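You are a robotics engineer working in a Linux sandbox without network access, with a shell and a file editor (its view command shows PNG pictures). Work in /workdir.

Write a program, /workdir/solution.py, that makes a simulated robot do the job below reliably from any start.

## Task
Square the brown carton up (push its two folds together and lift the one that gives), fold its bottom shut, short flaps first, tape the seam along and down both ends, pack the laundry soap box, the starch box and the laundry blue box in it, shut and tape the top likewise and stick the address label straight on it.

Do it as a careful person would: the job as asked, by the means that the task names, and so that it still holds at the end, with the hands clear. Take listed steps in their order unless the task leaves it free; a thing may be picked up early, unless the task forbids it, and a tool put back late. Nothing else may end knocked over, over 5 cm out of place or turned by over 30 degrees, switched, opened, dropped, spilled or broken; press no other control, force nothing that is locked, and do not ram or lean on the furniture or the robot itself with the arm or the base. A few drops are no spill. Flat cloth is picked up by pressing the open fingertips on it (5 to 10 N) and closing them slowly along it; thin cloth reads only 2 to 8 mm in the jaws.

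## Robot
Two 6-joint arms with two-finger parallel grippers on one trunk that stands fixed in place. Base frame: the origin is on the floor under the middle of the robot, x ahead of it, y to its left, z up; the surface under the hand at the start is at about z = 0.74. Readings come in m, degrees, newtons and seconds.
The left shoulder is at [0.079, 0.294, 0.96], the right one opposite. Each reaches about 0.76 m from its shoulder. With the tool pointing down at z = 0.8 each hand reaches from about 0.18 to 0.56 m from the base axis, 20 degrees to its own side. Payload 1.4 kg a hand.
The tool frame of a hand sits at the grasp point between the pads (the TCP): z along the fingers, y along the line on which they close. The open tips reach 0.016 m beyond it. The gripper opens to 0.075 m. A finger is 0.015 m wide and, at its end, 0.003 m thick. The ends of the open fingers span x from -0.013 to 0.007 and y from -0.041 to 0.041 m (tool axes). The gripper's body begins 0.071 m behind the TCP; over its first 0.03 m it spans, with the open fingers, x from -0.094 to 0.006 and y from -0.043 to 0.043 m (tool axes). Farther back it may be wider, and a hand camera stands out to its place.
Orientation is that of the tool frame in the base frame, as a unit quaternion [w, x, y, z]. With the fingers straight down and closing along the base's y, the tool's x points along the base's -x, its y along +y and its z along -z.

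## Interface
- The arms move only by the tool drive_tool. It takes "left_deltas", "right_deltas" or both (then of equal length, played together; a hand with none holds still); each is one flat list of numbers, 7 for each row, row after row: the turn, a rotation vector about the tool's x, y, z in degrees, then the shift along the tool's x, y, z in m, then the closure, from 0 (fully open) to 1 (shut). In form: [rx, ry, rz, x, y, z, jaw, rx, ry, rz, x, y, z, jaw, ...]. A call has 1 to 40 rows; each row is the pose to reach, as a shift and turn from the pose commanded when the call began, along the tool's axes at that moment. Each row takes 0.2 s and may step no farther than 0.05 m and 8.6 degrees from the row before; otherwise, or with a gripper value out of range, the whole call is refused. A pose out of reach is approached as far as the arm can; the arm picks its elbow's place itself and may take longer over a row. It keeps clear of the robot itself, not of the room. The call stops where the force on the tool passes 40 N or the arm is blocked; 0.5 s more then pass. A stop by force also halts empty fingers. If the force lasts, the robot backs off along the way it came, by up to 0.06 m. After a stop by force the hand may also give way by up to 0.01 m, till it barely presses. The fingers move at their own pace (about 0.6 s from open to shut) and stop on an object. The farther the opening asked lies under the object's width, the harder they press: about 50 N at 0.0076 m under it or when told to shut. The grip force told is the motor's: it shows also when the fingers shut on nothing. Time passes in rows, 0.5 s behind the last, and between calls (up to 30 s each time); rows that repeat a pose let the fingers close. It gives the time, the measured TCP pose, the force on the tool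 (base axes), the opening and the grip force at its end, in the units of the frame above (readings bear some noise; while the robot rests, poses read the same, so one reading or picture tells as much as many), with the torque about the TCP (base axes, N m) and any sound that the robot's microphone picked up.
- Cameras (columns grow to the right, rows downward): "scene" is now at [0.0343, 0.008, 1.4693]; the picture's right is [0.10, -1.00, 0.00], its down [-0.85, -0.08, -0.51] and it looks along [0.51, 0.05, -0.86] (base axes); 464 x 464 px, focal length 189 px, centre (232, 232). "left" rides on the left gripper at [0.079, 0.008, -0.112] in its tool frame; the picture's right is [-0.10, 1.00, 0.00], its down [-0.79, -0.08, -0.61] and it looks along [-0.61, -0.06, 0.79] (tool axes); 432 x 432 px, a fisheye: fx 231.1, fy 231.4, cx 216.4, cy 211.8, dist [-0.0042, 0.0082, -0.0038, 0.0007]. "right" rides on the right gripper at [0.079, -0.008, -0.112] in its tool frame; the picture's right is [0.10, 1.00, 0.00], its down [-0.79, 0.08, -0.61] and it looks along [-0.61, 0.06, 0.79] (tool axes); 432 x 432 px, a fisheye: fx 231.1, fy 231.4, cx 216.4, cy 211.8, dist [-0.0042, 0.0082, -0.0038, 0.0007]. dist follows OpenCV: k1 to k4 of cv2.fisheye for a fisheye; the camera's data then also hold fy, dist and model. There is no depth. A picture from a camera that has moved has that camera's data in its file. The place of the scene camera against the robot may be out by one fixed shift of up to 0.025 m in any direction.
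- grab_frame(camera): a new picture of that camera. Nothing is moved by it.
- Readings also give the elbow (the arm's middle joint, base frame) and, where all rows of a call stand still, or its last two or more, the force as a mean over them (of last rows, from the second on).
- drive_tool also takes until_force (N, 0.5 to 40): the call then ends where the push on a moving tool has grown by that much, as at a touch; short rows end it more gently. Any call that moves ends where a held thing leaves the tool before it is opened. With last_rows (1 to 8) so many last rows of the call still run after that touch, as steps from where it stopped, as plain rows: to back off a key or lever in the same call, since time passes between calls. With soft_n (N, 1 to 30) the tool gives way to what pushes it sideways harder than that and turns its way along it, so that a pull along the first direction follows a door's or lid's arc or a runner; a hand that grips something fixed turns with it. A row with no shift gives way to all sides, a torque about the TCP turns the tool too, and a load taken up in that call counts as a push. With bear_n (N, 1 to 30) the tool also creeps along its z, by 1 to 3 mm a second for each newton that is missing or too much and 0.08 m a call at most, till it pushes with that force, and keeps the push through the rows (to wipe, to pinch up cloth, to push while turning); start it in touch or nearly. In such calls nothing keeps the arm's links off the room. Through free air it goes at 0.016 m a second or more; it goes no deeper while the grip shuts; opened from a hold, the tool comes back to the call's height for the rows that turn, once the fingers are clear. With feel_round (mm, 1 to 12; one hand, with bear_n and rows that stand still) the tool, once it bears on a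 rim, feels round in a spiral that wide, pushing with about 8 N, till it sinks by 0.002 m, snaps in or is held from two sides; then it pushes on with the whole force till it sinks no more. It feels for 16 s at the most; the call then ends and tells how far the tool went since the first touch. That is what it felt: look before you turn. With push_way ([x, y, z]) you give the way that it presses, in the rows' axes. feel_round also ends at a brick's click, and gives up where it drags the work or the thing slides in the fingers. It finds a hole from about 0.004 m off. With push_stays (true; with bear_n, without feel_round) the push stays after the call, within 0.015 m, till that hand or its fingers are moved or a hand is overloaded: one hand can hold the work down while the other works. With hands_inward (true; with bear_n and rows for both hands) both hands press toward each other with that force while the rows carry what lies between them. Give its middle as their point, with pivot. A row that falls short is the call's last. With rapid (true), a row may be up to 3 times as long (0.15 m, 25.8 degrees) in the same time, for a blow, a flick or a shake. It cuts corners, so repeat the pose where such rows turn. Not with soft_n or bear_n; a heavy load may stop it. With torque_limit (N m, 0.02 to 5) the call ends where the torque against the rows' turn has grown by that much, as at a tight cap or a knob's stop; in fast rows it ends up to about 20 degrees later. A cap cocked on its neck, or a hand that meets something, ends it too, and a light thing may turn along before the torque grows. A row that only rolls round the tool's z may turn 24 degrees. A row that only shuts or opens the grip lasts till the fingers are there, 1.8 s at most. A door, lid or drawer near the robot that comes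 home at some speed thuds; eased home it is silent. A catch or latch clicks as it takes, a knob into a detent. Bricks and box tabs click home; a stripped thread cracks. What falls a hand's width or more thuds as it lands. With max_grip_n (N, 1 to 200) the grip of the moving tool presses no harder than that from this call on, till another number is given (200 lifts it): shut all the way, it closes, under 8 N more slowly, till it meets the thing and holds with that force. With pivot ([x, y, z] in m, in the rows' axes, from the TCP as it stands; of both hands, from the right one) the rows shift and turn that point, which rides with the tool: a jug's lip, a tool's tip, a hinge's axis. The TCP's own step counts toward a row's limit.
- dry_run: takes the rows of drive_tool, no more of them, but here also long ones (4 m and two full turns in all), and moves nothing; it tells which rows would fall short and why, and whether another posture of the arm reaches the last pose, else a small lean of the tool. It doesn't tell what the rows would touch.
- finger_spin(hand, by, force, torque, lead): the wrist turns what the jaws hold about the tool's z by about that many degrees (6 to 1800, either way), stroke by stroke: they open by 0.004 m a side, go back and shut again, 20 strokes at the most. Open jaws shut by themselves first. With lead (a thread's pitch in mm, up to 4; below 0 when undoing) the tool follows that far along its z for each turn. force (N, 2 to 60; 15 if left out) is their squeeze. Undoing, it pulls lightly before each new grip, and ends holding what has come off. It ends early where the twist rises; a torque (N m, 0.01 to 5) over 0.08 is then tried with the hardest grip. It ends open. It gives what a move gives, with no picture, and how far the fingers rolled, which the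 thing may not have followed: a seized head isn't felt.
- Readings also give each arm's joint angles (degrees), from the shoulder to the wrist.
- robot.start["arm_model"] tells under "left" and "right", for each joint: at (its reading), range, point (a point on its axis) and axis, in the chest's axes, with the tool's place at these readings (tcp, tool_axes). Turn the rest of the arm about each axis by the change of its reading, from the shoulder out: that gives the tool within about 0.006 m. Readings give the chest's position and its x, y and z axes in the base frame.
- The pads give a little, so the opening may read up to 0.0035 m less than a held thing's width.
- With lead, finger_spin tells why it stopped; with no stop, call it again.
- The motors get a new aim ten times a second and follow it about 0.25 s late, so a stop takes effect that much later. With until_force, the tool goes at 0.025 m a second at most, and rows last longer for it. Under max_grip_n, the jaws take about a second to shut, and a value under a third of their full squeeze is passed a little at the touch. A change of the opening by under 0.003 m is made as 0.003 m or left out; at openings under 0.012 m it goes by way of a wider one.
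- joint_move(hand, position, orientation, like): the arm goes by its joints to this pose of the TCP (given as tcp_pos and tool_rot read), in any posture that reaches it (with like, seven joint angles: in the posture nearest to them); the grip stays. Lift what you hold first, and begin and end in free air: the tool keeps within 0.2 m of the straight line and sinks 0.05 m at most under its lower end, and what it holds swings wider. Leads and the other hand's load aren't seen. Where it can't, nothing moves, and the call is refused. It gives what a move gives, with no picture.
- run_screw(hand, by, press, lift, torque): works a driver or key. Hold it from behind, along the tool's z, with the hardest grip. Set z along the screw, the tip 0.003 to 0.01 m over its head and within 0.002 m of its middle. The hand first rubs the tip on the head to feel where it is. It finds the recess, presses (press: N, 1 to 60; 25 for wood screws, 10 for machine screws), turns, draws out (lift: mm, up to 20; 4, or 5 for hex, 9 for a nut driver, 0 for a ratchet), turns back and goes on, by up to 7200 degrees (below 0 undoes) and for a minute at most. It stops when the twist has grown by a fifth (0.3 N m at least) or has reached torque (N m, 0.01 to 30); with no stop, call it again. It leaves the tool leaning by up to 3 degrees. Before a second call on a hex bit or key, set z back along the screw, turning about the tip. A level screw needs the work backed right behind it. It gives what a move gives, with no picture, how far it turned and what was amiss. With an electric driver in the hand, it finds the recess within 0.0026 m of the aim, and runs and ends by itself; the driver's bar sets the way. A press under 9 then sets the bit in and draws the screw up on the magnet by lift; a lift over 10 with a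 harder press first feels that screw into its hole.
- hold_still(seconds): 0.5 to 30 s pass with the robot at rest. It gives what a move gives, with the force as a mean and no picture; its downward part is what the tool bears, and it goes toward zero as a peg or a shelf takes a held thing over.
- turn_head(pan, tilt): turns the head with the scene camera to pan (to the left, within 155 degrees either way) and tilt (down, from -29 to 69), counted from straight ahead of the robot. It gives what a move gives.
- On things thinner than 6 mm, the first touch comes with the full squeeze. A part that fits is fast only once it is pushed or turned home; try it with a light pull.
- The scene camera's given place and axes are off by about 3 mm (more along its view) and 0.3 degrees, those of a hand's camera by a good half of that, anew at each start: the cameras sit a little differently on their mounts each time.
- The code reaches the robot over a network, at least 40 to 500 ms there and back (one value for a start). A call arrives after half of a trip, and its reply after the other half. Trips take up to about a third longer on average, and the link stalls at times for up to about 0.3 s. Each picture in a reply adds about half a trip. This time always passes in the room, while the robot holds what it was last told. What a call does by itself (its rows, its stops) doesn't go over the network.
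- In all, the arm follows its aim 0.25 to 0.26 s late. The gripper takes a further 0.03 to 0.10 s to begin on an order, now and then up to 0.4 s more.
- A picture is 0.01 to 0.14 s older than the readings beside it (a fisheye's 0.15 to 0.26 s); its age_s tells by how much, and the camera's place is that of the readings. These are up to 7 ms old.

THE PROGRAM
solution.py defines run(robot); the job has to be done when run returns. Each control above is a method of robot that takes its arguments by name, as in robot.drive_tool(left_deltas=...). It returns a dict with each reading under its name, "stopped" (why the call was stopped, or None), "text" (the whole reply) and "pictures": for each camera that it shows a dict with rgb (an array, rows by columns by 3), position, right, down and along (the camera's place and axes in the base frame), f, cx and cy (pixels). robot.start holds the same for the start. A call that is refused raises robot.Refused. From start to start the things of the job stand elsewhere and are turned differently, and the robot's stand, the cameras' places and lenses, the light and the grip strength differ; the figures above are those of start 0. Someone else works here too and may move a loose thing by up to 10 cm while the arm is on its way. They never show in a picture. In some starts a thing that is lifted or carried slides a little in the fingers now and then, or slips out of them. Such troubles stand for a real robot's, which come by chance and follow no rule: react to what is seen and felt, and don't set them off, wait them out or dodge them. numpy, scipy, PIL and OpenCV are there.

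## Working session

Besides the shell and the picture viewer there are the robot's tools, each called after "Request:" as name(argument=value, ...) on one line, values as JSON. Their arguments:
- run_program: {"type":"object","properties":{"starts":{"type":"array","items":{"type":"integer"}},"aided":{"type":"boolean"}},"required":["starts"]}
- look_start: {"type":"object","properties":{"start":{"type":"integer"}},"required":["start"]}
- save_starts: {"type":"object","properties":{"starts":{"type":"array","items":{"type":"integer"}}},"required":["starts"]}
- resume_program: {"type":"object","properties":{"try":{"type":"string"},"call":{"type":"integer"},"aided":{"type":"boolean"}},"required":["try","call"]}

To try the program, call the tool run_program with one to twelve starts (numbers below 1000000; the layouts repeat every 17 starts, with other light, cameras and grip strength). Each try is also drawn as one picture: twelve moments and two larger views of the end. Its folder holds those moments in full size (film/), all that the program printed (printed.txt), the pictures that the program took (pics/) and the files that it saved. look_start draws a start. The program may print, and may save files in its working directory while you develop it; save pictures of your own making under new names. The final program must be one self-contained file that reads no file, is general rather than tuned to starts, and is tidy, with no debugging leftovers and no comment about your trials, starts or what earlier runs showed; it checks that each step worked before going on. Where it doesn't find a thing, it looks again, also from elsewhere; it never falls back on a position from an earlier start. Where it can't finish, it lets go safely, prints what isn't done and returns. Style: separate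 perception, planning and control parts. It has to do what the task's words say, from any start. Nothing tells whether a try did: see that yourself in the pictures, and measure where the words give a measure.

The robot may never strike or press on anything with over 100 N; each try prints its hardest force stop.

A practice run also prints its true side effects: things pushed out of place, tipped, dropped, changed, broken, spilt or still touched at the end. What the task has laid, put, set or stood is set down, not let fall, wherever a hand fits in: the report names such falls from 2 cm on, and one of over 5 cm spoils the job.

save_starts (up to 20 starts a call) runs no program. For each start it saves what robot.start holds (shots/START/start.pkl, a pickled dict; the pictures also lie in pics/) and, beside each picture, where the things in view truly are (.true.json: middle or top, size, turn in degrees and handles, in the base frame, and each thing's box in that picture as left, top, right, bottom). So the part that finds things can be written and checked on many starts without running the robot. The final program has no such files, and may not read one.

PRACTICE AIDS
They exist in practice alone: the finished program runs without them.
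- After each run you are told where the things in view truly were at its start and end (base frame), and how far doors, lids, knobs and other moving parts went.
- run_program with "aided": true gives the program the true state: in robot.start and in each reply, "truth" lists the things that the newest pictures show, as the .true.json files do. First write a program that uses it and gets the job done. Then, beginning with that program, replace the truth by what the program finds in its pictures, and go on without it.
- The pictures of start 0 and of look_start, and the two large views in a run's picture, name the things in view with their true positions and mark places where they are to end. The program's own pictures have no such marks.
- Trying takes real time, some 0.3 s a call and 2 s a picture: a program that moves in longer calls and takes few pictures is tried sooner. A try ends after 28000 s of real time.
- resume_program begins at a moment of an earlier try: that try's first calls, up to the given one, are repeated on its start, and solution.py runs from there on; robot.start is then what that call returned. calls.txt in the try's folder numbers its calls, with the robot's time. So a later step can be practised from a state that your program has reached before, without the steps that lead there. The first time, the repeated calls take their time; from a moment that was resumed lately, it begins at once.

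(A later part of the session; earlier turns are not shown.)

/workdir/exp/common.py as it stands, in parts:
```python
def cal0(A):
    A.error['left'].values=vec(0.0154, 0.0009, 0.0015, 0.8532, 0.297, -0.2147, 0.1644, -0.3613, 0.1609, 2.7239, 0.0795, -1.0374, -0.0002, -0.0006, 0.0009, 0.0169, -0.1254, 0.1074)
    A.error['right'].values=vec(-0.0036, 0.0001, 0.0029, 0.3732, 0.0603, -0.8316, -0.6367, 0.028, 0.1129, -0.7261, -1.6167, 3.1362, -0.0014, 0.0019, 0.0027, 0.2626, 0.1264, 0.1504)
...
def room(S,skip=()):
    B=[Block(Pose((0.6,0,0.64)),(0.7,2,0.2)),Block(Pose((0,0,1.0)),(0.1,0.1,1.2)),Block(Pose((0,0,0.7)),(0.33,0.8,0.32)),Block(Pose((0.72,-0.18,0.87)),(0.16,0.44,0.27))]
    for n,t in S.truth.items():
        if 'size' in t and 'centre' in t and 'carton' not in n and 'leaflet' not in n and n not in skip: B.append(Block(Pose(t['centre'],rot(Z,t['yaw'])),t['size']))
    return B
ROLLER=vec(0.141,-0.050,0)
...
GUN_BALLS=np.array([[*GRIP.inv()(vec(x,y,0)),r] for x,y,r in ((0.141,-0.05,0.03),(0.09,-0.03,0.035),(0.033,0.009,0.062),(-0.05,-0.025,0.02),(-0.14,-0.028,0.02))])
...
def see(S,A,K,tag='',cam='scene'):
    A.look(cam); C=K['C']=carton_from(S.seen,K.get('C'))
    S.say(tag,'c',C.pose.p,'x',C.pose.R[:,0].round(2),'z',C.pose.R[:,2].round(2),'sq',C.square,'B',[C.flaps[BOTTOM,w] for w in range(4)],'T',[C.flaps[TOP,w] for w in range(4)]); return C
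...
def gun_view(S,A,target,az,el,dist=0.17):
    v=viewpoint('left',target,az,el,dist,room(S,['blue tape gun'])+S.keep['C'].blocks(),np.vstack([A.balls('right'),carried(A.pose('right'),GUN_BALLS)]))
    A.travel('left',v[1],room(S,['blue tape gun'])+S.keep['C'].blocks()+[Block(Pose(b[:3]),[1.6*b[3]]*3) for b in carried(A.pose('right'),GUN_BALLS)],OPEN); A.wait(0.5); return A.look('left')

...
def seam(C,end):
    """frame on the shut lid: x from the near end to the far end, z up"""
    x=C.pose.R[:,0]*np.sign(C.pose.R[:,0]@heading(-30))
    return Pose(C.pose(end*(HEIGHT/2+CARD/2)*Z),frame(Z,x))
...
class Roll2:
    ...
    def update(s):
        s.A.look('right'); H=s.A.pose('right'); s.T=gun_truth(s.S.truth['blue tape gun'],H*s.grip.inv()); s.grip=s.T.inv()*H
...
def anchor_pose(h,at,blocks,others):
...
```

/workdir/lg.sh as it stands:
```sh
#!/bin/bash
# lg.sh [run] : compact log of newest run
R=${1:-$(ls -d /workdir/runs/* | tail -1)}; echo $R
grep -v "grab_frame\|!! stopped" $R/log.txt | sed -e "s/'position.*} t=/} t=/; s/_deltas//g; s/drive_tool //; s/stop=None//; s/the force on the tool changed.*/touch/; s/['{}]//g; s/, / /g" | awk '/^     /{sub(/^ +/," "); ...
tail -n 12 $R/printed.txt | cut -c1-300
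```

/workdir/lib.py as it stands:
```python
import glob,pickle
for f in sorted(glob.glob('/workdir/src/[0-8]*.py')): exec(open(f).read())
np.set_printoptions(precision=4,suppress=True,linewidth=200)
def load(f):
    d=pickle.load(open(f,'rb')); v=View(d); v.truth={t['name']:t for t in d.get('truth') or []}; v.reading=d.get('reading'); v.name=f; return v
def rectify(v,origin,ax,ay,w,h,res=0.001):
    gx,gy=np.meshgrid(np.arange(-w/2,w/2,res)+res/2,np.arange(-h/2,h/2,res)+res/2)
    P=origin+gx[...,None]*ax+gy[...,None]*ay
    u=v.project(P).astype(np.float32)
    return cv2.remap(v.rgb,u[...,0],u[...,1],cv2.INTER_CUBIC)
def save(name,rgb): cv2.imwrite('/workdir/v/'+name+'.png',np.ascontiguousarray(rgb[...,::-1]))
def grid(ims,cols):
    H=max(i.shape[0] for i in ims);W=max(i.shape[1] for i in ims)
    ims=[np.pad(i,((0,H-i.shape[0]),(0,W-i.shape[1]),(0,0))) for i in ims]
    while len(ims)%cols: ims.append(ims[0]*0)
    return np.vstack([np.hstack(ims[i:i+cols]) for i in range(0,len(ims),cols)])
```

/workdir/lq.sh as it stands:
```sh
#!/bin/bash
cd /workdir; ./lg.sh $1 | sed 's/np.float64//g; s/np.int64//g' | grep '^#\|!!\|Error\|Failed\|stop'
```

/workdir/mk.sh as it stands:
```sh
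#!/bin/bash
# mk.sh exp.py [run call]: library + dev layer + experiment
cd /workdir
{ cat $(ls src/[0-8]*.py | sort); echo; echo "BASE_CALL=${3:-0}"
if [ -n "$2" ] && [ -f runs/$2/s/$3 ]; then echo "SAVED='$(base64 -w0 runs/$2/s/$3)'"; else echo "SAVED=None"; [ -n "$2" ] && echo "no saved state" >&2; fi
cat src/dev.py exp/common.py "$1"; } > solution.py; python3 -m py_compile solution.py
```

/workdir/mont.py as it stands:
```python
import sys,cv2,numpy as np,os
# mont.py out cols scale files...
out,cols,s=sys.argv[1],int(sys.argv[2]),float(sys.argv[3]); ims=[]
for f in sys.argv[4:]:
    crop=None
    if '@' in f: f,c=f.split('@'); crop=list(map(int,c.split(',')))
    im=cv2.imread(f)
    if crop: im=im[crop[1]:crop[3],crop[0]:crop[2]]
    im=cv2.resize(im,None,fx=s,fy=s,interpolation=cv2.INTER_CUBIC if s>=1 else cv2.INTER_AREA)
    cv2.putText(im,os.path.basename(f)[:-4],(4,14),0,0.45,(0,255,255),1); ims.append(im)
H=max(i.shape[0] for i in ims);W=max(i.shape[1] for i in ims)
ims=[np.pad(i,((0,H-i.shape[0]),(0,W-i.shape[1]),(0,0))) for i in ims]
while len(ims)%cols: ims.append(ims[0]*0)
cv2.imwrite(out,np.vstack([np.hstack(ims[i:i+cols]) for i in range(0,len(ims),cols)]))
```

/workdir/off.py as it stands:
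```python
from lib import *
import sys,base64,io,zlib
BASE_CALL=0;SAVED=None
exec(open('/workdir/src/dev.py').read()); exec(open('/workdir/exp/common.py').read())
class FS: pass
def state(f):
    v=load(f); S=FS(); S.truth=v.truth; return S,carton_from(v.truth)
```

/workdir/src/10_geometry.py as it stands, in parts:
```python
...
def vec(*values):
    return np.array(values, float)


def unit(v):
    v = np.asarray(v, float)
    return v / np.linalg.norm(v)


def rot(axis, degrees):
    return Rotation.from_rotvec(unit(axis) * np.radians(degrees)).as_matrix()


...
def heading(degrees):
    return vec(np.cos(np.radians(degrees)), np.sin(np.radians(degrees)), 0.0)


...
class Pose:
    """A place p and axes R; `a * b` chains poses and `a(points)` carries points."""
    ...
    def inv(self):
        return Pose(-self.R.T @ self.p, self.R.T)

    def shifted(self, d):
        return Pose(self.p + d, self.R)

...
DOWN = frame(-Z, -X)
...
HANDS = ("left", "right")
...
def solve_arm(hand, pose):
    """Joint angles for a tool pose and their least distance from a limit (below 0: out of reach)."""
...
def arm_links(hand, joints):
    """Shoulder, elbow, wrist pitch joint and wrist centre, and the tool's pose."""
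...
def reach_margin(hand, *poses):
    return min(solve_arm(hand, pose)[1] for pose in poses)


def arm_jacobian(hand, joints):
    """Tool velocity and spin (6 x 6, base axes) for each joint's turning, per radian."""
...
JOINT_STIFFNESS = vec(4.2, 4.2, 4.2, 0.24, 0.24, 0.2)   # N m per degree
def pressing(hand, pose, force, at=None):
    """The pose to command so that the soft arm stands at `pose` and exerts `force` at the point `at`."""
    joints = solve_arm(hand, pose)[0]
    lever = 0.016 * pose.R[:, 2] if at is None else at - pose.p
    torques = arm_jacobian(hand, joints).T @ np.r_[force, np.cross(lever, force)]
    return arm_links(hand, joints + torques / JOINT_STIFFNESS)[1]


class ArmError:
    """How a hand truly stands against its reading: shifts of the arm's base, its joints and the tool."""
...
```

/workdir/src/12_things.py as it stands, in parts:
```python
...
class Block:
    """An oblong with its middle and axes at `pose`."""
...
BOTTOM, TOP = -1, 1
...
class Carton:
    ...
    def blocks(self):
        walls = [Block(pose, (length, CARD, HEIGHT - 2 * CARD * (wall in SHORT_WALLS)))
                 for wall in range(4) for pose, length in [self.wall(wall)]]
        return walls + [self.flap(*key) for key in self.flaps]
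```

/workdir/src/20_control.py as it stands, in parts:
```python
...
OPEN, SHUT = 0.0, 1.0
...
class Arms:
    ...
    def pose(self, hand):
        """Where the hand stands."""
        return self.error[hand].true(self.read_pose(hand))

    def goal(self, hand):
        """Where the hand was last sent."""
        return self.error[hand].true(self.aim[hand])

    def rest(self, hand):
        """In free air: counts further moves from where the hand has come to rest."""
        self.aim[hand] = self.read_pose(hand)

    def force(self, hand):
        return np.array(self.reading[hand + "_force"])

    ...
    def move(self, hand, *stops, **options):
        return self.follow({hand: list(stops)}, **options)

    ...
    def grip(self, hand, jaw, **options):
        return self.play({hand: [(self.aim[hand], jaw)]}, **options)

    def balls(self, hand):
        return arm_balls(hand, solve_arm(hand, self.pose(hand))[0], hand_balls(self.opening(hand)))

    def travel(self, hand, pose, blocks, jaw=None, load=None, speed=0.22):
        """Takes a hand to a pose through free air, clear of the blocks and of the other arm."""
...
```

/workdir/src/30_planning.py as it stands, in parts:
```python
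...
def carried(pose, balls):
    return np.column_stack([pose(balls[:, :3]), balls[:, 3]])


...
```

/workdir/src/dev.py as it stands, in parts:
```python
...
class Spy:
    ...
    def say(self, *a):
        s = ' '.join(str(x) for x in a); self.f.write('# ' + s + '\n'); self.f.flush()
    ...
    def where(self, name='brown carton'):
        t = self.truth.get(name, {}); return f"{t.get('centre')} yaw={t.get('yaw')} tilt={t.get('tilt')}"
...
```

Request:
resume_program(try="052_start0", call=229, aided=true)

```text
start 0: the program crashed; ended at 350 s after 15 calls; force stops 0; side effects: order carton front bottom is still touched; order gun is still touched; picture: runs/053_start0/film.png
truly, at the start (base frame, m): brown carton middle [0.445, -0.088, 0.742], turned -88.0 degrees; laundry soap box middle [0.358, 0.17, 0.755], turned -145.0 degrees; brown carton inside top [0.403, -0.09, 0.813], turned -88.0 degrees; starch box middle [0.535, 0.088, 0.758], turned -168.0 degrees; laundry blue box middle [0.346, 0.267, 0.757], turned 44.0 degrees; address label middle [0.499, 0.217, 0.815], turned -71.0 degrees; brown carton left bottom flap middle [0.364, -0.061, 0.748], turned to 0.0 degrees (shut 90.0, open 0.0); label feeder middle [0.523, 0.225, 0.777], turned -71.0 degrees; brown carton front bottom flap middle [0.361, -0.092, 0.742], turned to 0.0 degrees (shut 90.0, open 0.0); brown carton left wall middle [0.444, -0.058, 0.748], turned to 2.0 degrees (shut 90.0, open 0.0); brown carton back bottom flap middle [0.366, -0.231, 0.751], turned to 0.0 degrees (shut 90.0, open 0.0); brown carton back wall middle [0.45, -0.228, 0.751], turned to 178.0 degrees (shut 90.0, open 0.0); brown carton left top flap middle [0.524, -0.055, 0.748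], turned to 0.0 degrees (shut 90.0, open 0.0); brown carton front top flap middle [0.529, -0.085, 0.742], turned to 0.0 degrees (shut 90.0, open 0.0); brown carton back top flap middle [0.534, -0.225, 0.751], turned to 0.0 degrees (shut 90.0, open 0.0)
truly, at the end (base frame, m): brown carton middle [0.485, -0.092, 0.859], turned 173.0 degrees; laundry soap box middle [0.358, 0.17, 0.755], turned -145.0 degrees; brown carton inside top [0.476, -0.163, 0.901], turned 173.0 degrees; starch box middle [0.535, 0.088, 0.758], turned -168.0 degrees; laundry blue box middle [0.346, 0.267, 0.757], turned 44.0 degrees; address label middle [0.499, 0.217, 0.815], turned -71.0 degrees; brown carton front bottom flap middle [0.48, -0.128, 0.907], turned to 90.3 degrees (shut 90.0, open 0.0); blue tape gun middle [0.274, -0.118, 1.016], turned -12.0 degrees; brown carton back bottom flap middle [0.465, -0.198, 0.907], turned to 90.3 degrees (shut 90.0, open 0.0); brown carton right bottom flap middle [0.406, -0.156, 0.903], turned to 90.0 degrees (shut 90.0, open 0.0); brown carton back wall middle [0.46, -0.234, 0.859], turned to 92.8 degrees (shut 90.0, open 0.0); brown carton front top flap middle [0.485, -0.093, 0.775], turned to 0.9 degrees (shut 90.0, open 0.0); brown carton right wall middle [0.371, -0.15, 0.859], turned to 87.2 degrees (shut 90.0, open 0.0); brown carton back top flap middle [0.46, -0.233, 0.775], turned to 0.7 degrees (shut 90.0, open 0.0); brown carton right top flap middle [0.371, -0.15, 0.779], turned to 0.2 degrees (shut 90.0, open 0.0); leaflet middle [0.745, -0.131, 0.873], turned -93.0 degrees
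truly, parts that move: brown carton left bottom flap turns from 90 (shut) to 0 (open) degrees: 0 at the start, 0 to 90 on the way, 90 at the end; brown carton front bottom flap turns from 90 (shut) to 0 (open) degrees: 0 at the start, 0 to 90.3 on the way, 90.3 at the end; brown carton left wall turns from 90 (shut) to 0 (open) degrees: 2 at the start, 2 to 2 on the way, 2 at the end; brown carton back bottom flap turns from 90 (shut) to 0 (open) degrees: 0 at the start, 0 to 90.4 on the way, 90.3 at the end; brown carton back wall turns from 90 (shut) to 0 (open) degrees: 178 at the start, 92.8 to 178 on the way, 92.8 at the end; brown carton left top flap turns from 90 (shut) to 0 (open) degrees: 0 at the start, 0 to 0 on the way, 0 at the end; brown carton front top flap turns from 90 (shut) to 0 (open) degrees: 0 at the start, 0 to 1.2 on the way, 0.9 at the end; brown carton back top flap turns from 90 (shut) to 0 (open) degrees: 0 at the start, 0 to 0.7 on the way, 0.7 at the end
Traceback (most recent call last):
  File "solution.py", line 579, in run
    try: main(S, A, S.keep)
         ~~~~^^^^^^^^^^^^^^
  File "solution.py", line 946, in main
    R.go((-0.098,0.012,42,0,-6),(-0.104,0.012,50,0,-5),(-0.112,0.008,56,2,-3),(-0.116,-0.003,60,4,0),(-0.116,-0.018,62,4,0),(-0.116,-0.033,62,4,0),(-0.116,-0.048,62,4,0),(-0.116,-0.06,60,4,0))
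    ~~~~^^^^^^^^^^^^^^^^^^^^^^^^^^^^^^^^^^^^^^^^^^^^^^^^^^^^^^^^^^^^^^^^^^^^^^^^^^^^^^^^^^^^^^^^^^^^^^^^^^^^^^^^^^^^^^^^^^^^^^^^^^^^^^^^^^^^^^^^^^^^^^^^^^^^^^^^^^^^^^^^^^^^^^^^^^^^^^^^^^^^^^^^
  File "solution.py", line 928, in go
    if stop: raise StepFailed(stop)
             ^^^^^^^^^^^^^^^^^^^^^^
<run_path>.StepFailed: out of reach
```

```bash
cd /workdir; ./lq.sh | cut -c1-220; R=$(ls -d runs/* | tail -1); python3 mont.py v/a.png 3 1.2 $R/k/*left.png $(ls $R/k/*right.png | tail -2) $(ls $R/k/*scene.png | tail -2)
```

```text
# (-75 62 42)
#  c [ 0.4687 -0.156   0.859 ] x [ 0.98 -0.19  0.  ] z [-0. -0. -1.] sq 87.2 B [90.0 90.3 90.0 90.3] T [0.0 0.6 0.2 1.1]
233 left: 8 right: 8 t=338.7  L p=[0.5269 -0.1254 0.9281] F=[-1.5 1.3 14.8] o=0.0 R p=[0.3226 -0.121 1.0876] F=[-2.7 0.9 3.3] o=0.0217 !! heard: rip
#  c [ 0.4687 -0.156   0.859 ] x [ 0.98 -0.19  0.  ] z [-0. -0. -1.] sq 87.2 B [90.0 90.3 90.0 90.3] T [0.0 0.6 0.2 1.1]
235 right: 8 t=341.4  R p=[0.2652 -0.1126 1.0739] F=[0.9 -0.1 1.5] o=0.0217 !! heard: rip
# (-0.098 0.012 42 0 -6) [-0.1    0.     0.013] L 45 axis [-0. -1.] grip [-0. -6. -4.] [1. 0. 2.] bbf=90 fbf=90 lbf=90 rbf=90 [0.485 -0.086 0.859]
# (-0.104 0.012 50 0 -5) [-0.129 -0.009 -0.02 ] L 45 axis [0. 2.] grip [ 0. -6. -3.] [ 1. -0. -3.] bbf=90 fbf=90 lbf=90 rbf=90 [0.485 -0.086 0.859]
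# (-0.112 0.008 56 2 -3) [-0.116  0.003 -0.012] L 53 axis [1. 1.] grip [ 1. -6. -3.] [ 0. -1. -2.] bbf=90 fbf=90 lbf=90 rbf=90 [0.485 -0.086 0.859]
# (-0.116 -0.003 60 4 0) [-0.087 -0.004  0.025] L 66 axis [-3. -2.] grip [ 0. -6. -3.] [-2.  0. -7.] bbf=90 fbf=90 lbf=90 rbf=90 [0.485 -0.092 0.859]
243 right: 5 t=349.3  R p=[0.2294 -0.1018 1.012] F=[0.0 -0.2 -0.7] o=0.0217 !! right hand out of reach approached as far as the arm can: row 5 (row 5: joint 3 at its end (1 is at the shoulder); short by 0.004 m and 0.0 d
# (-0.116 -0.018 62 4 0) [-0.083  0.002  0.012] L 69 axis [-2. -3.] grip [-0. -6. -3.] [ 0. -0. -1.] bbf=90 fbf=90 lbf=90 rbf=90 [0.485 -0.092 0.859]
    if stop: raise StepFailed(stop)
<run_path>.StepFailed: out of reach[ WARN:0@0.011] global loadsave.cpp:275 findDecoder imread_('runs/053_start0/k/*left.png'): can't open/read file: check file path/integrity
Traceback (most recent call last):
  File "/workdir/mont.py", line 9, in <module>
    im=cv2.resize(im,None,fx=s,fy=s,interpolation=cv2.INTER_CUBIC if s>=1 else cv2.INTER_AREA)
cv2.error: OpenCV(4.12.0) /io/opencv/modules/imgproc/src/resize.cpp:4208: error: (-215:Assertion failed) !ssize.empty() in function 'resize'
```

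View /workdir/v/a.png

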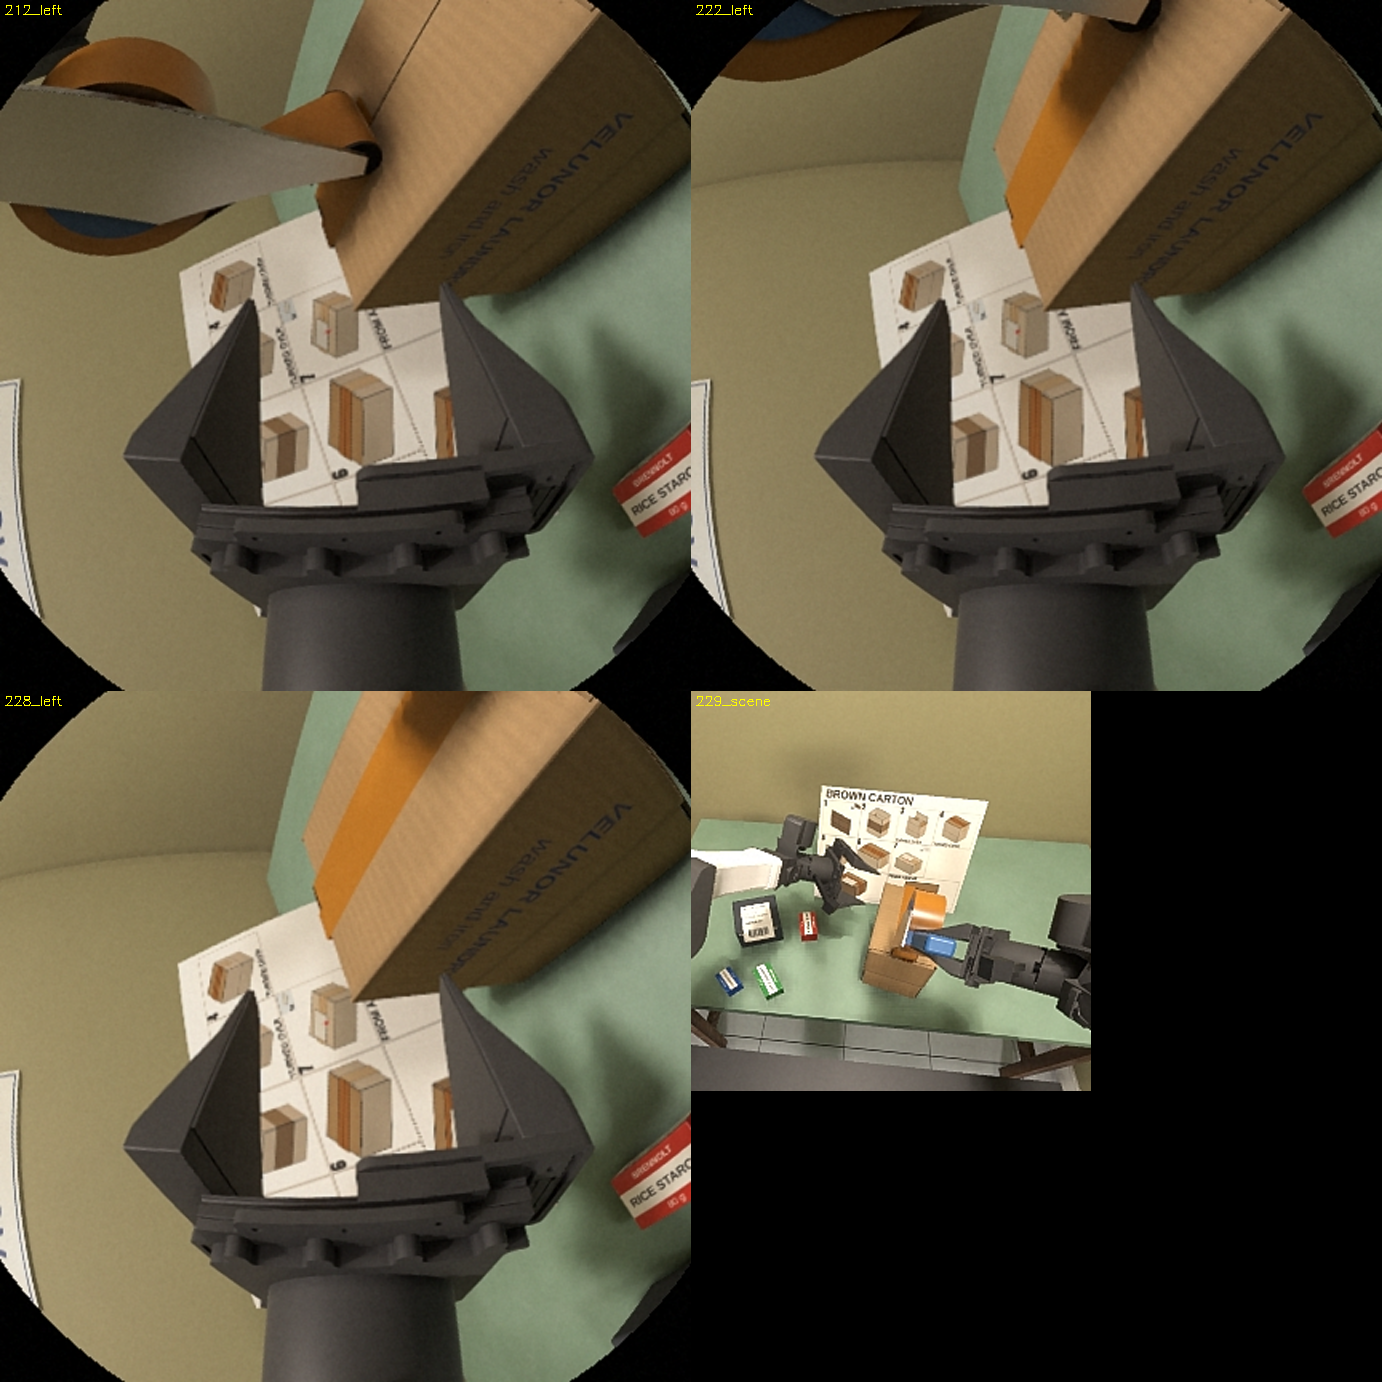

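```bash
cd /workdir; ls -t v | head -30; grep -l leaflet t*.py; cat > t24.py <<'E'
from off import *
class AA: error={h:ArmError(h) for h in HANDS}
cal0(AA)
best=[]
for f in glob.glob('runs/0[1-5]*_start0/k/*_[lr]*.pkl'):
    v=load(f)
    if 'leaflet' in v.truth: t=v.truth['leaflet']; best.append((np.linalg.norm(v.pose.p-t['centre']),f))
print(t); print(sorted(best)[:12])
E
python3 t24.py
```

```text
a.png
b.png
c.png
{'name': 'leaflet', 'centre': [0.745, -0.131, 0.873], 'size': [0.42, 0.193, 0.265], 'yaw': -93.0, 'tilt': 0, 'foot_top_z': [0.74, 1.005]}
[(np.float64(0.37599194140300396), 'runs/050_start0/k/209_left.pkl'), (np.float64(0.3761616274954158), 'runs/050_start0/k/204_left.pkl'), (np.float64(0.3801164295317949), 'runs/044_start0/k/139_right.pkl'), (np.float64(0.3944393235974324), 'runs/052_start0/k/228_left.pkl'), (np.float64(0.3944901012699812), 'runs/052_start0/k/222_left.pkl'), (np.float64(0.39467567698047973), 'runs/052_start0/k/212_left.pkl'), (np.float64(0.40136411149977025), 'runs/044_start0/k/148_right.pkl'), (np.float64(0.41429464152943135), 'runs/051_start0/k/190_right.pkl'), (np.float64(0.42852931054946525), 'runs/051_start0/k/192_right.pkl'), (np.float64(0.4347687891281986), 'runs/051_start0/k/194_right.pkl'), (np.float64(0.4418563793813552), 'runs/051_start0/k/198_right.pkl'), (np.float64(0.443350944512358), 'runs/051_start0/k/196_right.pkl')]
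```

```bash
cd /workdir; cat > t24.py <<'E'
from off import *
ims=[]
for f in ('runs/052_start0/k/228_left.pkl','runs/044_start0/k/139_right.pkl'):
    v=load(f); t=v.truth['leaflet']; ax=heading(t['yaw']); up=unit(heading(t['yaw']+90)*0.6+Z*0.8)
    ims.append(rectify(v,vec(*t['centre']),ax,-up,0.48,0.36,0.0007))
save('a',grid(ims,2))
E
python3 t24.py
```

```text
(no output)
```

View /workdir/v/a.png

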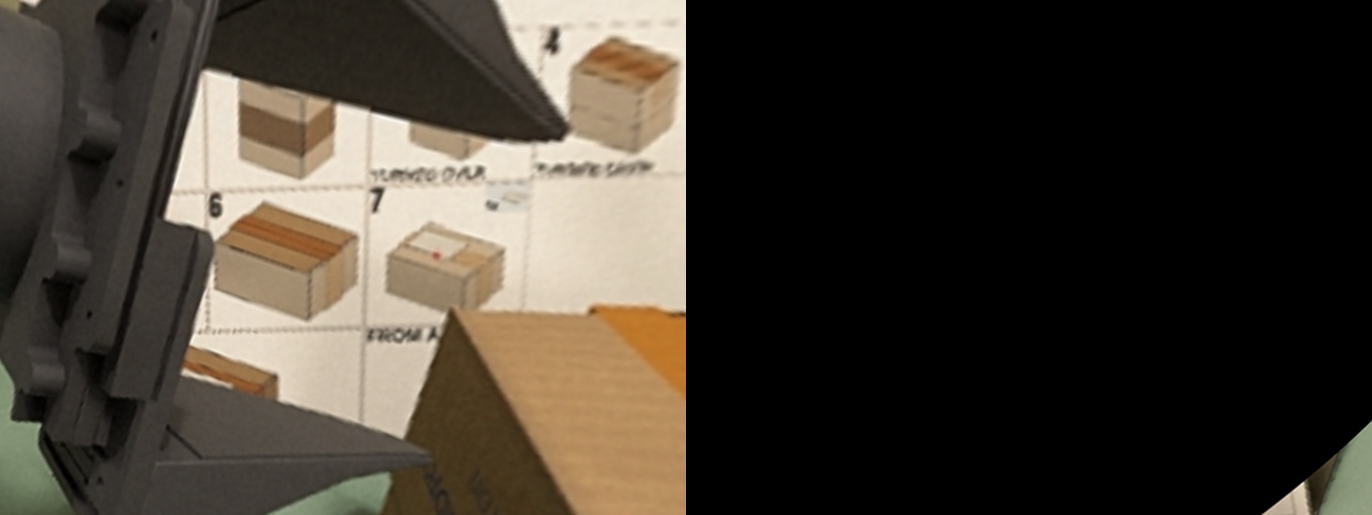

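```bash
cd /workdir; cat > t25.py <<'E'
from off import *
def GP(centre,lean,travel,G):
    R=rot(np.cross(Z,travel),lean)@np.column_stack([-Z,-travel,np.cross(Z,travel)]); return Pose(centre-R@ROLLER,R)*G
ST=[(0.13,-0.045,12),(0.116,0.018,12),(0.0,0.012,25),(-0.125,0.012,55),(-0.116,-0.05,60),(-0.125,-0.06,40)]
def margin(F,G): return min(reach_margin('right',GP(F(vec(x,0,z)),L,-F.R[:,0],G)) for x,z,L in ST)
xs=np.arange(0.36,0.61,0.04)
for lid in (0.909,0.84):
  print('lid',lid,xs)
  for y in (0,-0.08,-0.16,-0.24,-0.32,-0.4):
    s=''
    for x in xs:
        b=max((margin(Pose((x,y,lid),rot(Z,hd)),Pose((-0.05,-0.0235,-0.002),rot(Z,3)@rot(Y,-be)@DOWN)),hd,be) for hd in range(-110,41,10) for be in (0,15,30,45,60))
        s+='%4d(%4d,%2d)'%b
    print('%5.2f'%y,s)
E
time python3 t25.py
```

```text
lid 0.909 [0.36 0.4  0.44 0.48 0.52 0.56 0.6 ]
 0.00   -4(  20,30)  -6(  10,30)  -6(  10,15)  -8(   0,15) -17( -20,30) -16( -20,30) -23( -30,30)
-0.08   -4(  10,15)  -1(  10,30)  -6(   0,30)  -2(   0,15)  -8( -10,15) -12( -20,30) -17( -30,30)
-0.16  -18( -20,15) -14( -20,15)  -8( -10,45)  -6( -10,30)  -5( -20,30)  -9( -20,15) -18( -40,30)
-0.24  -26( -40,60) -18( -20,45)  -8( -10,30)  -4( -20,45)  -4( -20,15)  -7( -30,30) -11( -30,15)
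-0.32  -23( -40,60) -19( -50,15)  -7( -30,15)  -5( -30,30)  -4( -30,15)  -6( -40,30) -13( -40,15)
-0.40  -24( -70,15) -15( -60,15)  -6( -40,15)  -5( -40,30)  -2( -40,15)  -7( -50,30) -14( -60,30)
lid 0.84 [0.36 0.4  0.44 0.48 0.52 0.56 0.6 ]
 0.00   -7(  30,45)  -3(  20,15) -10(   0,45) -10(   0,30) -10( -10,30) -16( -20,30) -23( -30,30)
-0.08   -2(  20,30)   0(  20,45)  -1(  10,15) -10( -10,45)  -6( -10,45) -10( -20,30) -17( -30,30)
-0.16   -2(   0,15)   7(   0,15)   4(   0,15)  -9(   0,30)  -9( -20,45)  -9( -20,30)  -9( -20,15)
-0.24   -4( -10,15)  -1( -10,15)   6( -10,15)  -4( -10,15) -10( -30,45)  -7( -30,45) -10( -30,30)
-0.32   -4( -30,15)   0( -30,15)   2( -20,30)  -3( -20,30)  -9( -30,60)  -9( -40,45)  -5( -40,30)
-0.40   -3( -40,15)   4( -40,15)   5( -30,30)  -7( -30,30) -10( -50,45)  -9( -50,30)  -7( -50,30)
real	0m6.957s
user	0m7.029s
sys	0m0.076s
```

```bash
cd /workdir; cat > t26.py <<'E'
from off import *
def GP(centre,lean,travel,G):
    R=rot(np.cross(Z,travel),lean)@np.column_stack([-Z,-travel,np.cross(Z,travel)]); return Pose(centre-R@ROLLER,R)*G
ST=[(0.128,-0.045,(-20,-10,0,12)),(0.116,0.018,(-20,-10,0,12,24)),(0.0,0.012,(0,15,30)),(-0.12,0.012,(0,15,30,45,60)),(-0.116,-0.055,(56,65,80))]
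def G(be): return Pose((-0.05,-0.0235,-0.002),rot(Z,3)@rot(Y,-be)@DOWN)
def st(F,G): return [max((reach_margin('right',GP(F(vec(x,0,z)),L,-F.R[:,0],G)),L) for L in Ls) for x,z,Ls in ST]
xs=np.arange(0.36,0.61,0.04)
if __name__=='__main__':
  for lid in (0.909,0.84):
    print('lid',lid,xs)
    for y in (0,-0.08,-0.16,-0.24,-0.32,-0.4):
      s=''
      for x in xs:
        b=max((min(st(Pose((x,y,lid),rot(Z,hd)),G(be)))[0],hd,be) for hd in range(-110,41,10) for be in (0,15,30,45,60))
        s+='%4d(%4d,%2d)'%b
      print('%5.2f'%y,s)
  for p,hd,be in (((0.47,-0.157,0.909),-11,30),((0.47,-0.157,0.909),0,30),((0.5,-0.2,0.909),-90,30),((0.5,-0.2,0.909),-90,60),((0.5,-0.2,0.909),-50,45)):
    F=Pose(p,rot(Z,hd)); print(p,hd,be)
    for (x,z,_),(m,L) in zip(ST,st(F,G(be))): print('   ',int(m),L,solve_arm('right',GP(F(vec(x,0,z)),L,-F.R[:,0],G(be)))[0].round())
E
time python3 t26.py
```

```text
lid 0.909 [0.36 0.4  0.44 0.48 0.52 0.56 0.6 ]
 0.00    0(  20,45)   1(  10,45)   2(  10,15)  -5(   0,30)  -7( -10,30) -14( -20,30) -22( -30,30)
-0.08   10(  10,60)   6(  10,60)   1(   0,45)   0(   0,15)   0( -10,30)  -7( -20,30) -16( -30,30)
-0.16    8( -10,30)   9(   0,30)   5(   0,30)   2( -10,45)   0( -20,30)  -7( -20,30)  -8( -30,30)
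-0.24    9( -20,45)  13( -20,45)  11( -10,30)   2( -20,45)  -1( -30,30)   0( -30,30)  -9( -40,30)
-0.32   13( -40,30)  11( -30,45)   8( -30,60)   0( -30,45)  -1( -40,30)   0( -40,30) -10( -50,45)
-0.40   12( -50,45)  11( -40,60)  11( -40,60)   2( -40,45)   0( -40,15)  -2( -50,30) -11( -60,45)
lid 0.84 [0.36 0.4  0.44 0.48 0.52 0.56 0.6 ]
 0.00    7(  30,45)   0(  20,15)  -4(   0,45)   0(   0,45)  -5( -10,45) -13( -20,45) -16( -20,30)
-0.08   14(  20,30)  13(  20,45)   1(  10,15)  -4( -10,45)   0( -10,45)  -6( -20,45) -12( -20,30)
-0.16   12(   0,15)  12(  10,45)  12(  10,60)  -5(   0,30)  -3( -20,45)   0( -20,30)  -7( -30,45)
-0.24   18( -20,45)  17( -20,45)  16(   0,60)   5( -10,60)  -5( -30,45)  -1( -30,45)  -2( -30,30)
-0.32   17( -40,30)  18( -30,45)  15( -10,60)   6( -20,60)  -6( -30,60)  -2( -40,45)  -1( -40,30)
-0.40   19( -50,45)  18( -40,60)  17( -30,30)   4( -30,60)  -4( -50,45)  -2( -50,30)  -3( -50,30)
(0.47, -0.157, 0.909) -11 30
    16 12 [ -4.  42.  59.  54.  32. 102.]
    16 24 [ -4.  23.  79.  41.  34. 102.]
    12 0 [ -3.  25.  72.  67.  31. 105.]
    7 60 [ 30. -75. 167.  12.  69. 109.]
    -3 56 [ 24. -70. 179.  -2.  63. 110.]
(0.47, -0.157, 0.909) 0 30
    -11 12 [-2. 66. 14. 89. 29. 85.]
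    23 24 [-3. 36. 57. 64. 29. 85.]
    26 30 [ -4.   2. 107.  45.  28.  83.]
    25 30 [ -6. -24. 127.  54.  27.  78.]
    4 56 [-11. -49. 170.  14.  22.  75.]
(0.5, -0.2, 0.909) -90 30
    -48 12 [ -1. -10. 133.  -4.  97. 167.]
    -44 24 [ 12. -12. 122.   8. 114. 162.]
    -54 30 [ 36.   2. 111.  14. 136. 172.]
    -44 0 [  35.    2.  108.   17.  122. -163.]
    -37 80 [ 58.  62.  65.  23. 176. 156.]
(0.5, -0.2, 0.909) -90 60
    -46 -20 [-26.  12.  91.  54.  64. 164.]
    -48 -20 [-24.  13.  76.  68.  64. 166.]
    -38 30 [  37.   30.   54.   87.  133. -156.]
    -29 15 [  41.   49.   14.  104.  122. -148.]
    -93 56 [  55.   76.   14.  126.  146. -122.]
(0.5, -0.2, 0.909) -50 45
    -15 12 [ -9.  16.  92.  31.  65. 134.]
    -14 24 [ -2.   3.  98.  30.  76. 133.]
    -25 30 [ 21. -14. 117.  23.  98. 143.]
    -34 60 [ 69.  -3. 128.  11. 154. 153.]
    -2 80 [ 75.  29. 142. -55. 169. 121.]
real	0m19.125s
user	0m19.188s
sys	0m0.080s
```

```bash
cd /workdir; cat >> exp/common.py <<'E'
def loaded(hand,pose,*loads):
    joints=solve_arm(hand,pose)[0]; J=arm_jacobian(hand,joints)
    torques=sum(J.T@np.r_[f,np.cross(at-pose.p,f)] for f,at in loads)
    return arm_links(hand,joints+torques/JOINT_STIFFNESS)[1]
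class Roll3(Roll2):
    def P(s,x,z,L,fx,fz):
        Q=s.Q(x,z,L); return loaded('right',Q,(s.F.R@vec(fx,0,fz),s.F(vec(x,0,z))),(5.3*Z,(Q*s.grip.inv()).p)).shifted(s.F.R@s.fix)
    def sync(s,*step):
        s.fix=0*Z; s.fix=s.F.R.T@(s.A.goal('right')*s.grip.inv())(ROLLER)-s.F.R.T@(s.P(*step)*s.grip.inv())(ROLLER); s.S.say('fix',s.fix)
    def go(s,*steps,speed=0.04):
        for x,z,L,fx,fz,free in steps:
            stop=s.A.move('right',s.P(x,z,L,fx,fz),speed=speed,spin=20); snd=[l for l in s.A.reading['text'].split('\n') if 'heard' in l]; s.update()
            at=s.F.inv()(s.T(ROLLER)); s.fix=s.fix+0.6*(vec(x,0,z)-at)*['x' in free,1,'z' in free]
            G=s.F.R.T@s.T.R
            s.S.say((x,z,L,fx,fz),at.round(3),'L',int(np.degrees(np.arcsin(G[0,0]))),'ax',np.degrees(G[::2,2]).round(),'fix',s.fix.round(3),(s.F.R.T@s.A.force('right')).round(),s.S.where()[:22],stop or '',*snd)
E
cat > exp/e41.py <<'E'
def main(S,A,K):
    cal0(A); S.end='b'; C=K['C']; h='right'; F=seam(C,BOTTOM)
    R=K['R']=Roll3(S,A,F,0*Z); R.sync(-0.092,0.012,35,-2,-8)
    gun=carried(A.pose('right'),GUN_BALLS); at=F(vec(0.02,0.03,0)); B=room(S,['blue tape gun'])
    gun_view(S,A,F(vec(0.104,0,-0.03)),45,25,0.16)
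    _,P,info=anchor_pose('left',at,B,np.vstack([A.balls('right'),gun])); S.say(info)
    A.travel('left',P.shifted(0.03*Z),B+C.blocks()+[Block(Pose(b[:3]),[1.6*b[3]]*3) for b in gun],SHUT); A.rest('left')
    A.move('left',P,pressing('left',P,-14*Z),speed=0.04); see(S,A,K)
    R.go((-0.096,0.012,42,-2,-4,'x'),(-0.098,0.012,48,-2,-1,'x'),(-0.106,0.014,53,-2,0,'xz'),(-0.118,0.012,56,-2,0,'xz'),(-0.122,0.0,57,-1,-1,'xz'),(-0.12,-0.008,57,0,-2,'xz'),(-0.116,-0.01,57,3,-2,'z'),(-0.116,-0.025,56,4,-2,'z'),(-0.116,-0.04,55,4,-2,'z'),(-0.116,-0.055,53,4,-2,'z'))
    see(S,A,K)
    R.go((-0.116,-0.06,48,4,-1,'z'),(-0.117,-0.06,42,5,0,'z'),(-0.12,-0.06,36,6,0,'z'),(-0.123,-0.06,30,6,0,'z'))
    see(S,A,K)
E
./mk.sh exp/e41.py 052_start0 229
cat > lq.sh <<'E'
#!/bin/bash
cd /workdir; R=${1:-$(ls -d /workdir/runs/* | tail -1)}; sed 's/np.float64//g; s/np.int64//g' $R/log.txt | awk '/^[0-9]/{n=$1} /^#/{print n,$0} /!!/&&!/heard: rip *$/&&!/!! stopped/{print n,substr($0,5,170)}' | sed 's/  */ /g; s/\[ /[/g; s/, / /g' | cut -c1-${W:-200}; tail -n 3 $R/printed.txt | cut -c1-200
E
```

```text
(no output)
```

Request:
resume_program(try="052_start0", call=229, aided=true)

```text
start 0: the program crashed; ended at 328 s after 1 calls; force stops 0; side effects: order gun is still touched; picture: runs/054_start0/film.png
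truly, at the start (base frame, m): brown carton middle [0.445, -0.088, 0.742], turned -88.0 degrees; laundry soap box middle [0.358, 0.17, 0.755], turned -145.0 degrees; brown carton inside top [0.403, -0.09, 0.813], turned -88.0 degrees; starch box middle [0.535, 0.088, 0.758], turned -168.0 degrees; laundry blue box middle [0.346, 0.267, 0.757], turned 44.0 degrees; address label middle [0.499, 0.217, 0.815], turned -71.0 degrees; brown carton left bottom flap middle [0.364, -0.061, 0.748], turned to 0.0 degrees (shut 90.0, open 0.0); label feeder middle [0.523, 0.225, 0.777], turned -71.0 degrees; brown carton front bottom flap middle [0.361, -0.092, 0.742], turned to 0.0 degrees (shut 90.0, open 0.0); brown carton left wall middle [0.444, -0.058, 0.748], turned to 2.0 degrees (shut 90.0, open 0.0); brown carton back bottom flap middle [0.366, -0.231, 0.751], turned to 0.0 degrees (shut 90.0, open 0.0); brown carton back wall middle [0.45, -0.228, 0.751], turned to 178.0 degrees (shut 90.0, open 0.0); brown carton left top flap middle [0.524, -0.055, 0.748], turned to 0.0 degrees (shut 90.0, open 0.0); brown carton front top flap middle [0.529, -0.085, 0.742], turned to 0.0 degrees (shut 90.0, open 0.0); brown carton back top flap middle [0.534, -0.225, 0.751], turned to 0.0 degrees (shut 90.0, open 0.0)
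truly, at the end (base frame, m): brown carton middle [0.485, -0.086, 0.859], turned 169.0 degrees; laundry soap box middle [0.358, 0.17, 0.755], turned -145.0 degrees; brown carton inside top [0.472, -0.157, 0.901], turned 169.0 degrees; starch box middle [0.535, 0.088, 0.758], turned -168.0 degrees; laundry blue box middle [0.346, 0.267, 0.757], turned 44.0 degrees; address label middle [0.499, 0.217, 0.815], turned -71.0 degrees; blue tape gun middle [0.336, -0.132, 1.064], turned -10.0 degrees; brown carton front bottom flap middle [0.478, -0.121, 0.907], turned to 90.3 degrees (shut 90.0, open 0.0); brown carton right bottom flap middle [0.403, -0.145, 0.903], turned to 90.0 degrees (shut 90.0, open 0.0); brown carton back bottom flap middle [0.459, -0.191, 0.907], turned to 90.3 degrees (shut 90.0, open 0.0); brown carton front top flap middle [0.485, -0.087, 0.775], turned to 1.2 degrees (shut 90.0, open 0.0); brown carton right wall middle [0.368, -0.137, 0.859], turned to 87.2 degrees (shut 90.0, open 0.0); brown carton right top flap middle [0.369, -0.137, 0.779], turned to 0.2 degrees (shut 90.0, open 0.0); leaflet middle [0.745, -0.131, 0.873], turned -93.0 degrees; label feeder middle [0.523, 0.225, 0.777], turned -71.0 degrees
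truly, parts that move: brown carton left bottom flap turns from 90 (shut) to 0 (open) degrees: 0 at the start, 0 to 0 on the way, 0 at the end; brown carton front bottom flap turns from 90 (shut) to 0 (open) degrees: 0 at the start, 0 to 90.3 on the way, 90.3 at the end; brown carton left wall turns from 90 (shut) to 0 (open) degrees: 2 at the start, 2 to 2 on the way, 2 at the end; brown carton back bottom flap turns from 90 (shut) to 0 (open) degrees: 0 at the start, 0 to 90.3 on the way, 90.3 at the end; brown carton back wall turns from 90 (shut) to 0 (open) degrees: 178 at the start, 178 to 178 on the way, 178 at the end; brown carton left top flap turns from 90 (shut) to 0 (open) degrees: 0 at the start, 0 to 0 on the way, 0 at the end; brown carton front top flap turns from 90 (shut) to 0 (open) degrees: 0 at the start, 0 to 1.2 on the way, 1.2 at the end; brown carton back top flap turns from 90 (shut) to 0 (open) degrees: 0 at the start, 0 to 0 on the way, 0 at the end
Traceback (most recent call last):
  File "solution.py", line 579, in run
    try: main(S, A, S.keep)
         ~~~~^^^^^^^^^^^^^^
  File "solution.py", line 957, in main
    gun_view(S,A,F(vec(0.104,0,-0.03)),45,25,0.16)
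    ~~~~~~~~^^^^^^^^^^^^^^^^^^^^^^^^^^^^^^^^^^^^^^
  File "solution.py", line 857, in gun_view
    A.travel('left',v[1],room(S,['blue tape gun'])+S.keep['C'].blocks()+[Block(Pose(b[:3]),[1.6*b[3]]*3) for b in carried(A.pose('right'),GUN_BALLS)],OPEN); A.wait(0.5); return A.look('left')
                    ~^^^
TypeError: 'NoneType' object is not subscriptable
```

```bash
cd /workdir; ./lq.sh; R=$(ls -d runs/* | tail -1); python3 mont.py v/a.png 3 1.2 $R/k/*left.png $(ls $R/k/*right.png | tail -1) $(ls $R/k/*scene.png | tail -1)
```

```text
230 # fix [0.014 -0.0033 0.0039]
    A.travel('left',v[1],room(S,['blue tape gun'])+S.keep['C'].blocks()+[Block(Pose(b[:3]),[1.6*b[3]]*3) for b in carried(A.pose('right'),GUN_BALLS)],OPEN); A.wait(0.5); return A.look('left')
                    ~^^^
TypeError: 'NoneType' object is not subscriptablels: cannot access 'runs/054_start0/k/*scene.png': No such file or directory
[ WARN:0@0.009] global loadsave.cpp:275 findDecoder imread_('runs/054_start0/k/*left.png'): can't open/read file: check file path/integrity
Traceback (most recent call last):
  File "/workdir/mont.py", line 9, in <module>
    im=cv2.resize(im,None,fx=s,fy=s,interpolation=cv2.INTER_CUBIC if s>=1 else cv2.INTER_AREA)
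cv2.error: OpenCV(4.12.0) /io/opencv/modules/imgproc/src/resize.cpp:4208: error: (-215:Assertion failed) !ssize.empty() in function 'resize'
```

View /workdir/v/a.png

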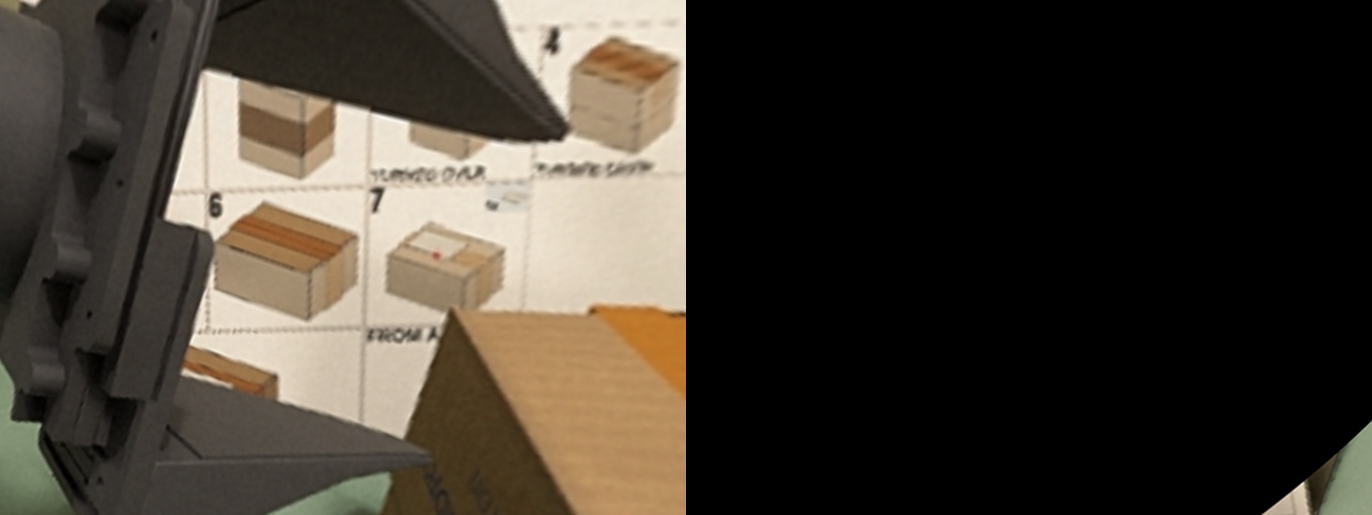

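```bash
cd /workdir; sed -i '/gun_view/d' exp/e41.py; ./mk.sh exp/e41.py 052_start0 229
```

```text
(no output)
```

Request:
resume_program(try="052_start0", call=229, aided=true)

```text
start 0: the program ran to its end; ended at 361 s after 34 calls; force stops 0; side effects: order carton front bottom is still touched; order gun is still touched; picture: runs/055_start0/film.png
truly, at the start (base frame, m): brown carton middle [0.445, -0.088, 0.742], turned -88.0 degrees; laundry soap box middle [0.358, 0.17, 0.755], turned -145.0 degrees; brown carton inside top [0.403, -0.09, 0.813], turned -88.0 degrees; starch box middle [0.535, 0.088, 0.758], turned -168.0 degrees; laundry blue box middle [0.346, 0.267, 0.757], turned 44.0 degrees; address label middle [0.499, 0.217, 0.815], turned -71.0 degrees; brown carton left bottom flap middle [0.364, -0.061, 0.748], turned to 0.0 degrees (shut 90.0, open 0.0); label feeder middle [0.523, 0.225, 0.777], turned -71.0 degrees; brown carton front bottom flap middle [0.361, -0.092, 0.742], turned to 0.0 degrees (shut 90.0, open 0.0); brown carton left wall middle [0.444, -0.058, 0.748], turned to 2.0 degrees (shut 90.0, open 0.0); brown carton back bottom flap middle [0.366, -0.231, 0.751], turned to 0.0 degrees (shut 90.0, open 0.0); brown carton back wall middle [0.45, -0.228, 0.751], turned to 178.0 degrees (shut 90.0, open 0.0); brown carton left top flap middle [0.524, -0.055, 0.748], turned to 0.0 degrees (shut 90.0, open 0.0); brown carton front top flap middle [0.529, -0.085, 0.742], turned to 0.0 degrees (shut 90.0, open 0.0); brown carton back top flap middle [0.534, -0.225, 0.751], turned to 0.0 degrees (shut 90.0, open 0.0)
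truly, at the end (base frame, m): brown carton middle [0.5, -0.091, 0.859], turned 172.0 degrees; laundry soap box middle [0.358, 0.17, 0.755], turned -145.0 degrees; brown carton inside top [0.49, -0.162, 0.901], turned 172.0 degrees; starch box middle [0.535, 0.088, 0.758], turned -168.0 degrees; laundry blue box middle [0.346, 0.267, 0.757], turned 44.0 degrees; address label middle [0.499, 0.217, 0.815], turned -71.0 degrees; brown carton front bottom flap middle [0.495, -0.126, 0.907], turned to 90.3 degrees (shut 90.0, open 0.0); blue tape gun middle [0.334, -0.131, 1.004], turned -8.0 degrees; brown carton back bottom flap middle [0.479, -0.197, 0.907], turned to 90.2 degrees (shut 90.0, open 0.0); brown carton right bottom flap middle [0.421, -0.154, 0.903], turned to 90.0 degrees (shut 90.0, open 0.0); brown carton right wall middle [0.386, -0.148, 0.859], turned to 87.2 degrees (shut 90.0, open 0.0); brown carton front top flap middle [0.5, -0.091, 0.775], turned to 1.2 degrees (shut 90.0, open 0.0); brown carton right top flap middle [0.386, -0.147, 0.779], turned to 0.2 degrees (shut 90.0, open 0.0); leaflet middle [0.745, -0.131, 0.873], turned -93.0 degrees; label feeder middle [0.523, 0.225, 0.777], turned -71.0 degrees
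truly, parts that move: brown carton left bottom flap turns from 90 (shut) to 0 (open) degrees: 0 at the start, 0 to 0 on the way, 0 at the end; brown carton front bottom flap turns from 90 (shut) to 0 (open) degrees: 0 at the start, 0 to 90.3 on the way, 90.3 at the end; brown carton left wall turns from 90 (shut) to 0 (open) degrees: 2 at the start, 2 to 2 on the way, 2 at the end; brown carton back bottom flap turns from 90 (shut) to 0 (open) degrees: 0 at the start, 0 to 90.3 on the way, 90.2 at the end; brown carton back wall turns from 90 (shut) to 0 (open) degrees: 178 at the start, 178 to 178 on the way, 178 at the end; brown carton left top flap turns from 90 (shut) to 0 (open) degrees: 0 at the start, 0 to 0 on the way, 0 at the end; brown carton front top flap turns from 90 (shut) to 0 (open) degrees: 0 at the start, 0 to 1.3 on the way, 1.2 at the end; brown carton back top flap turns from 90 (shut) to 0 (open) degrees: 0 at the start, 0 to 0 on the way, 0 at the end
```

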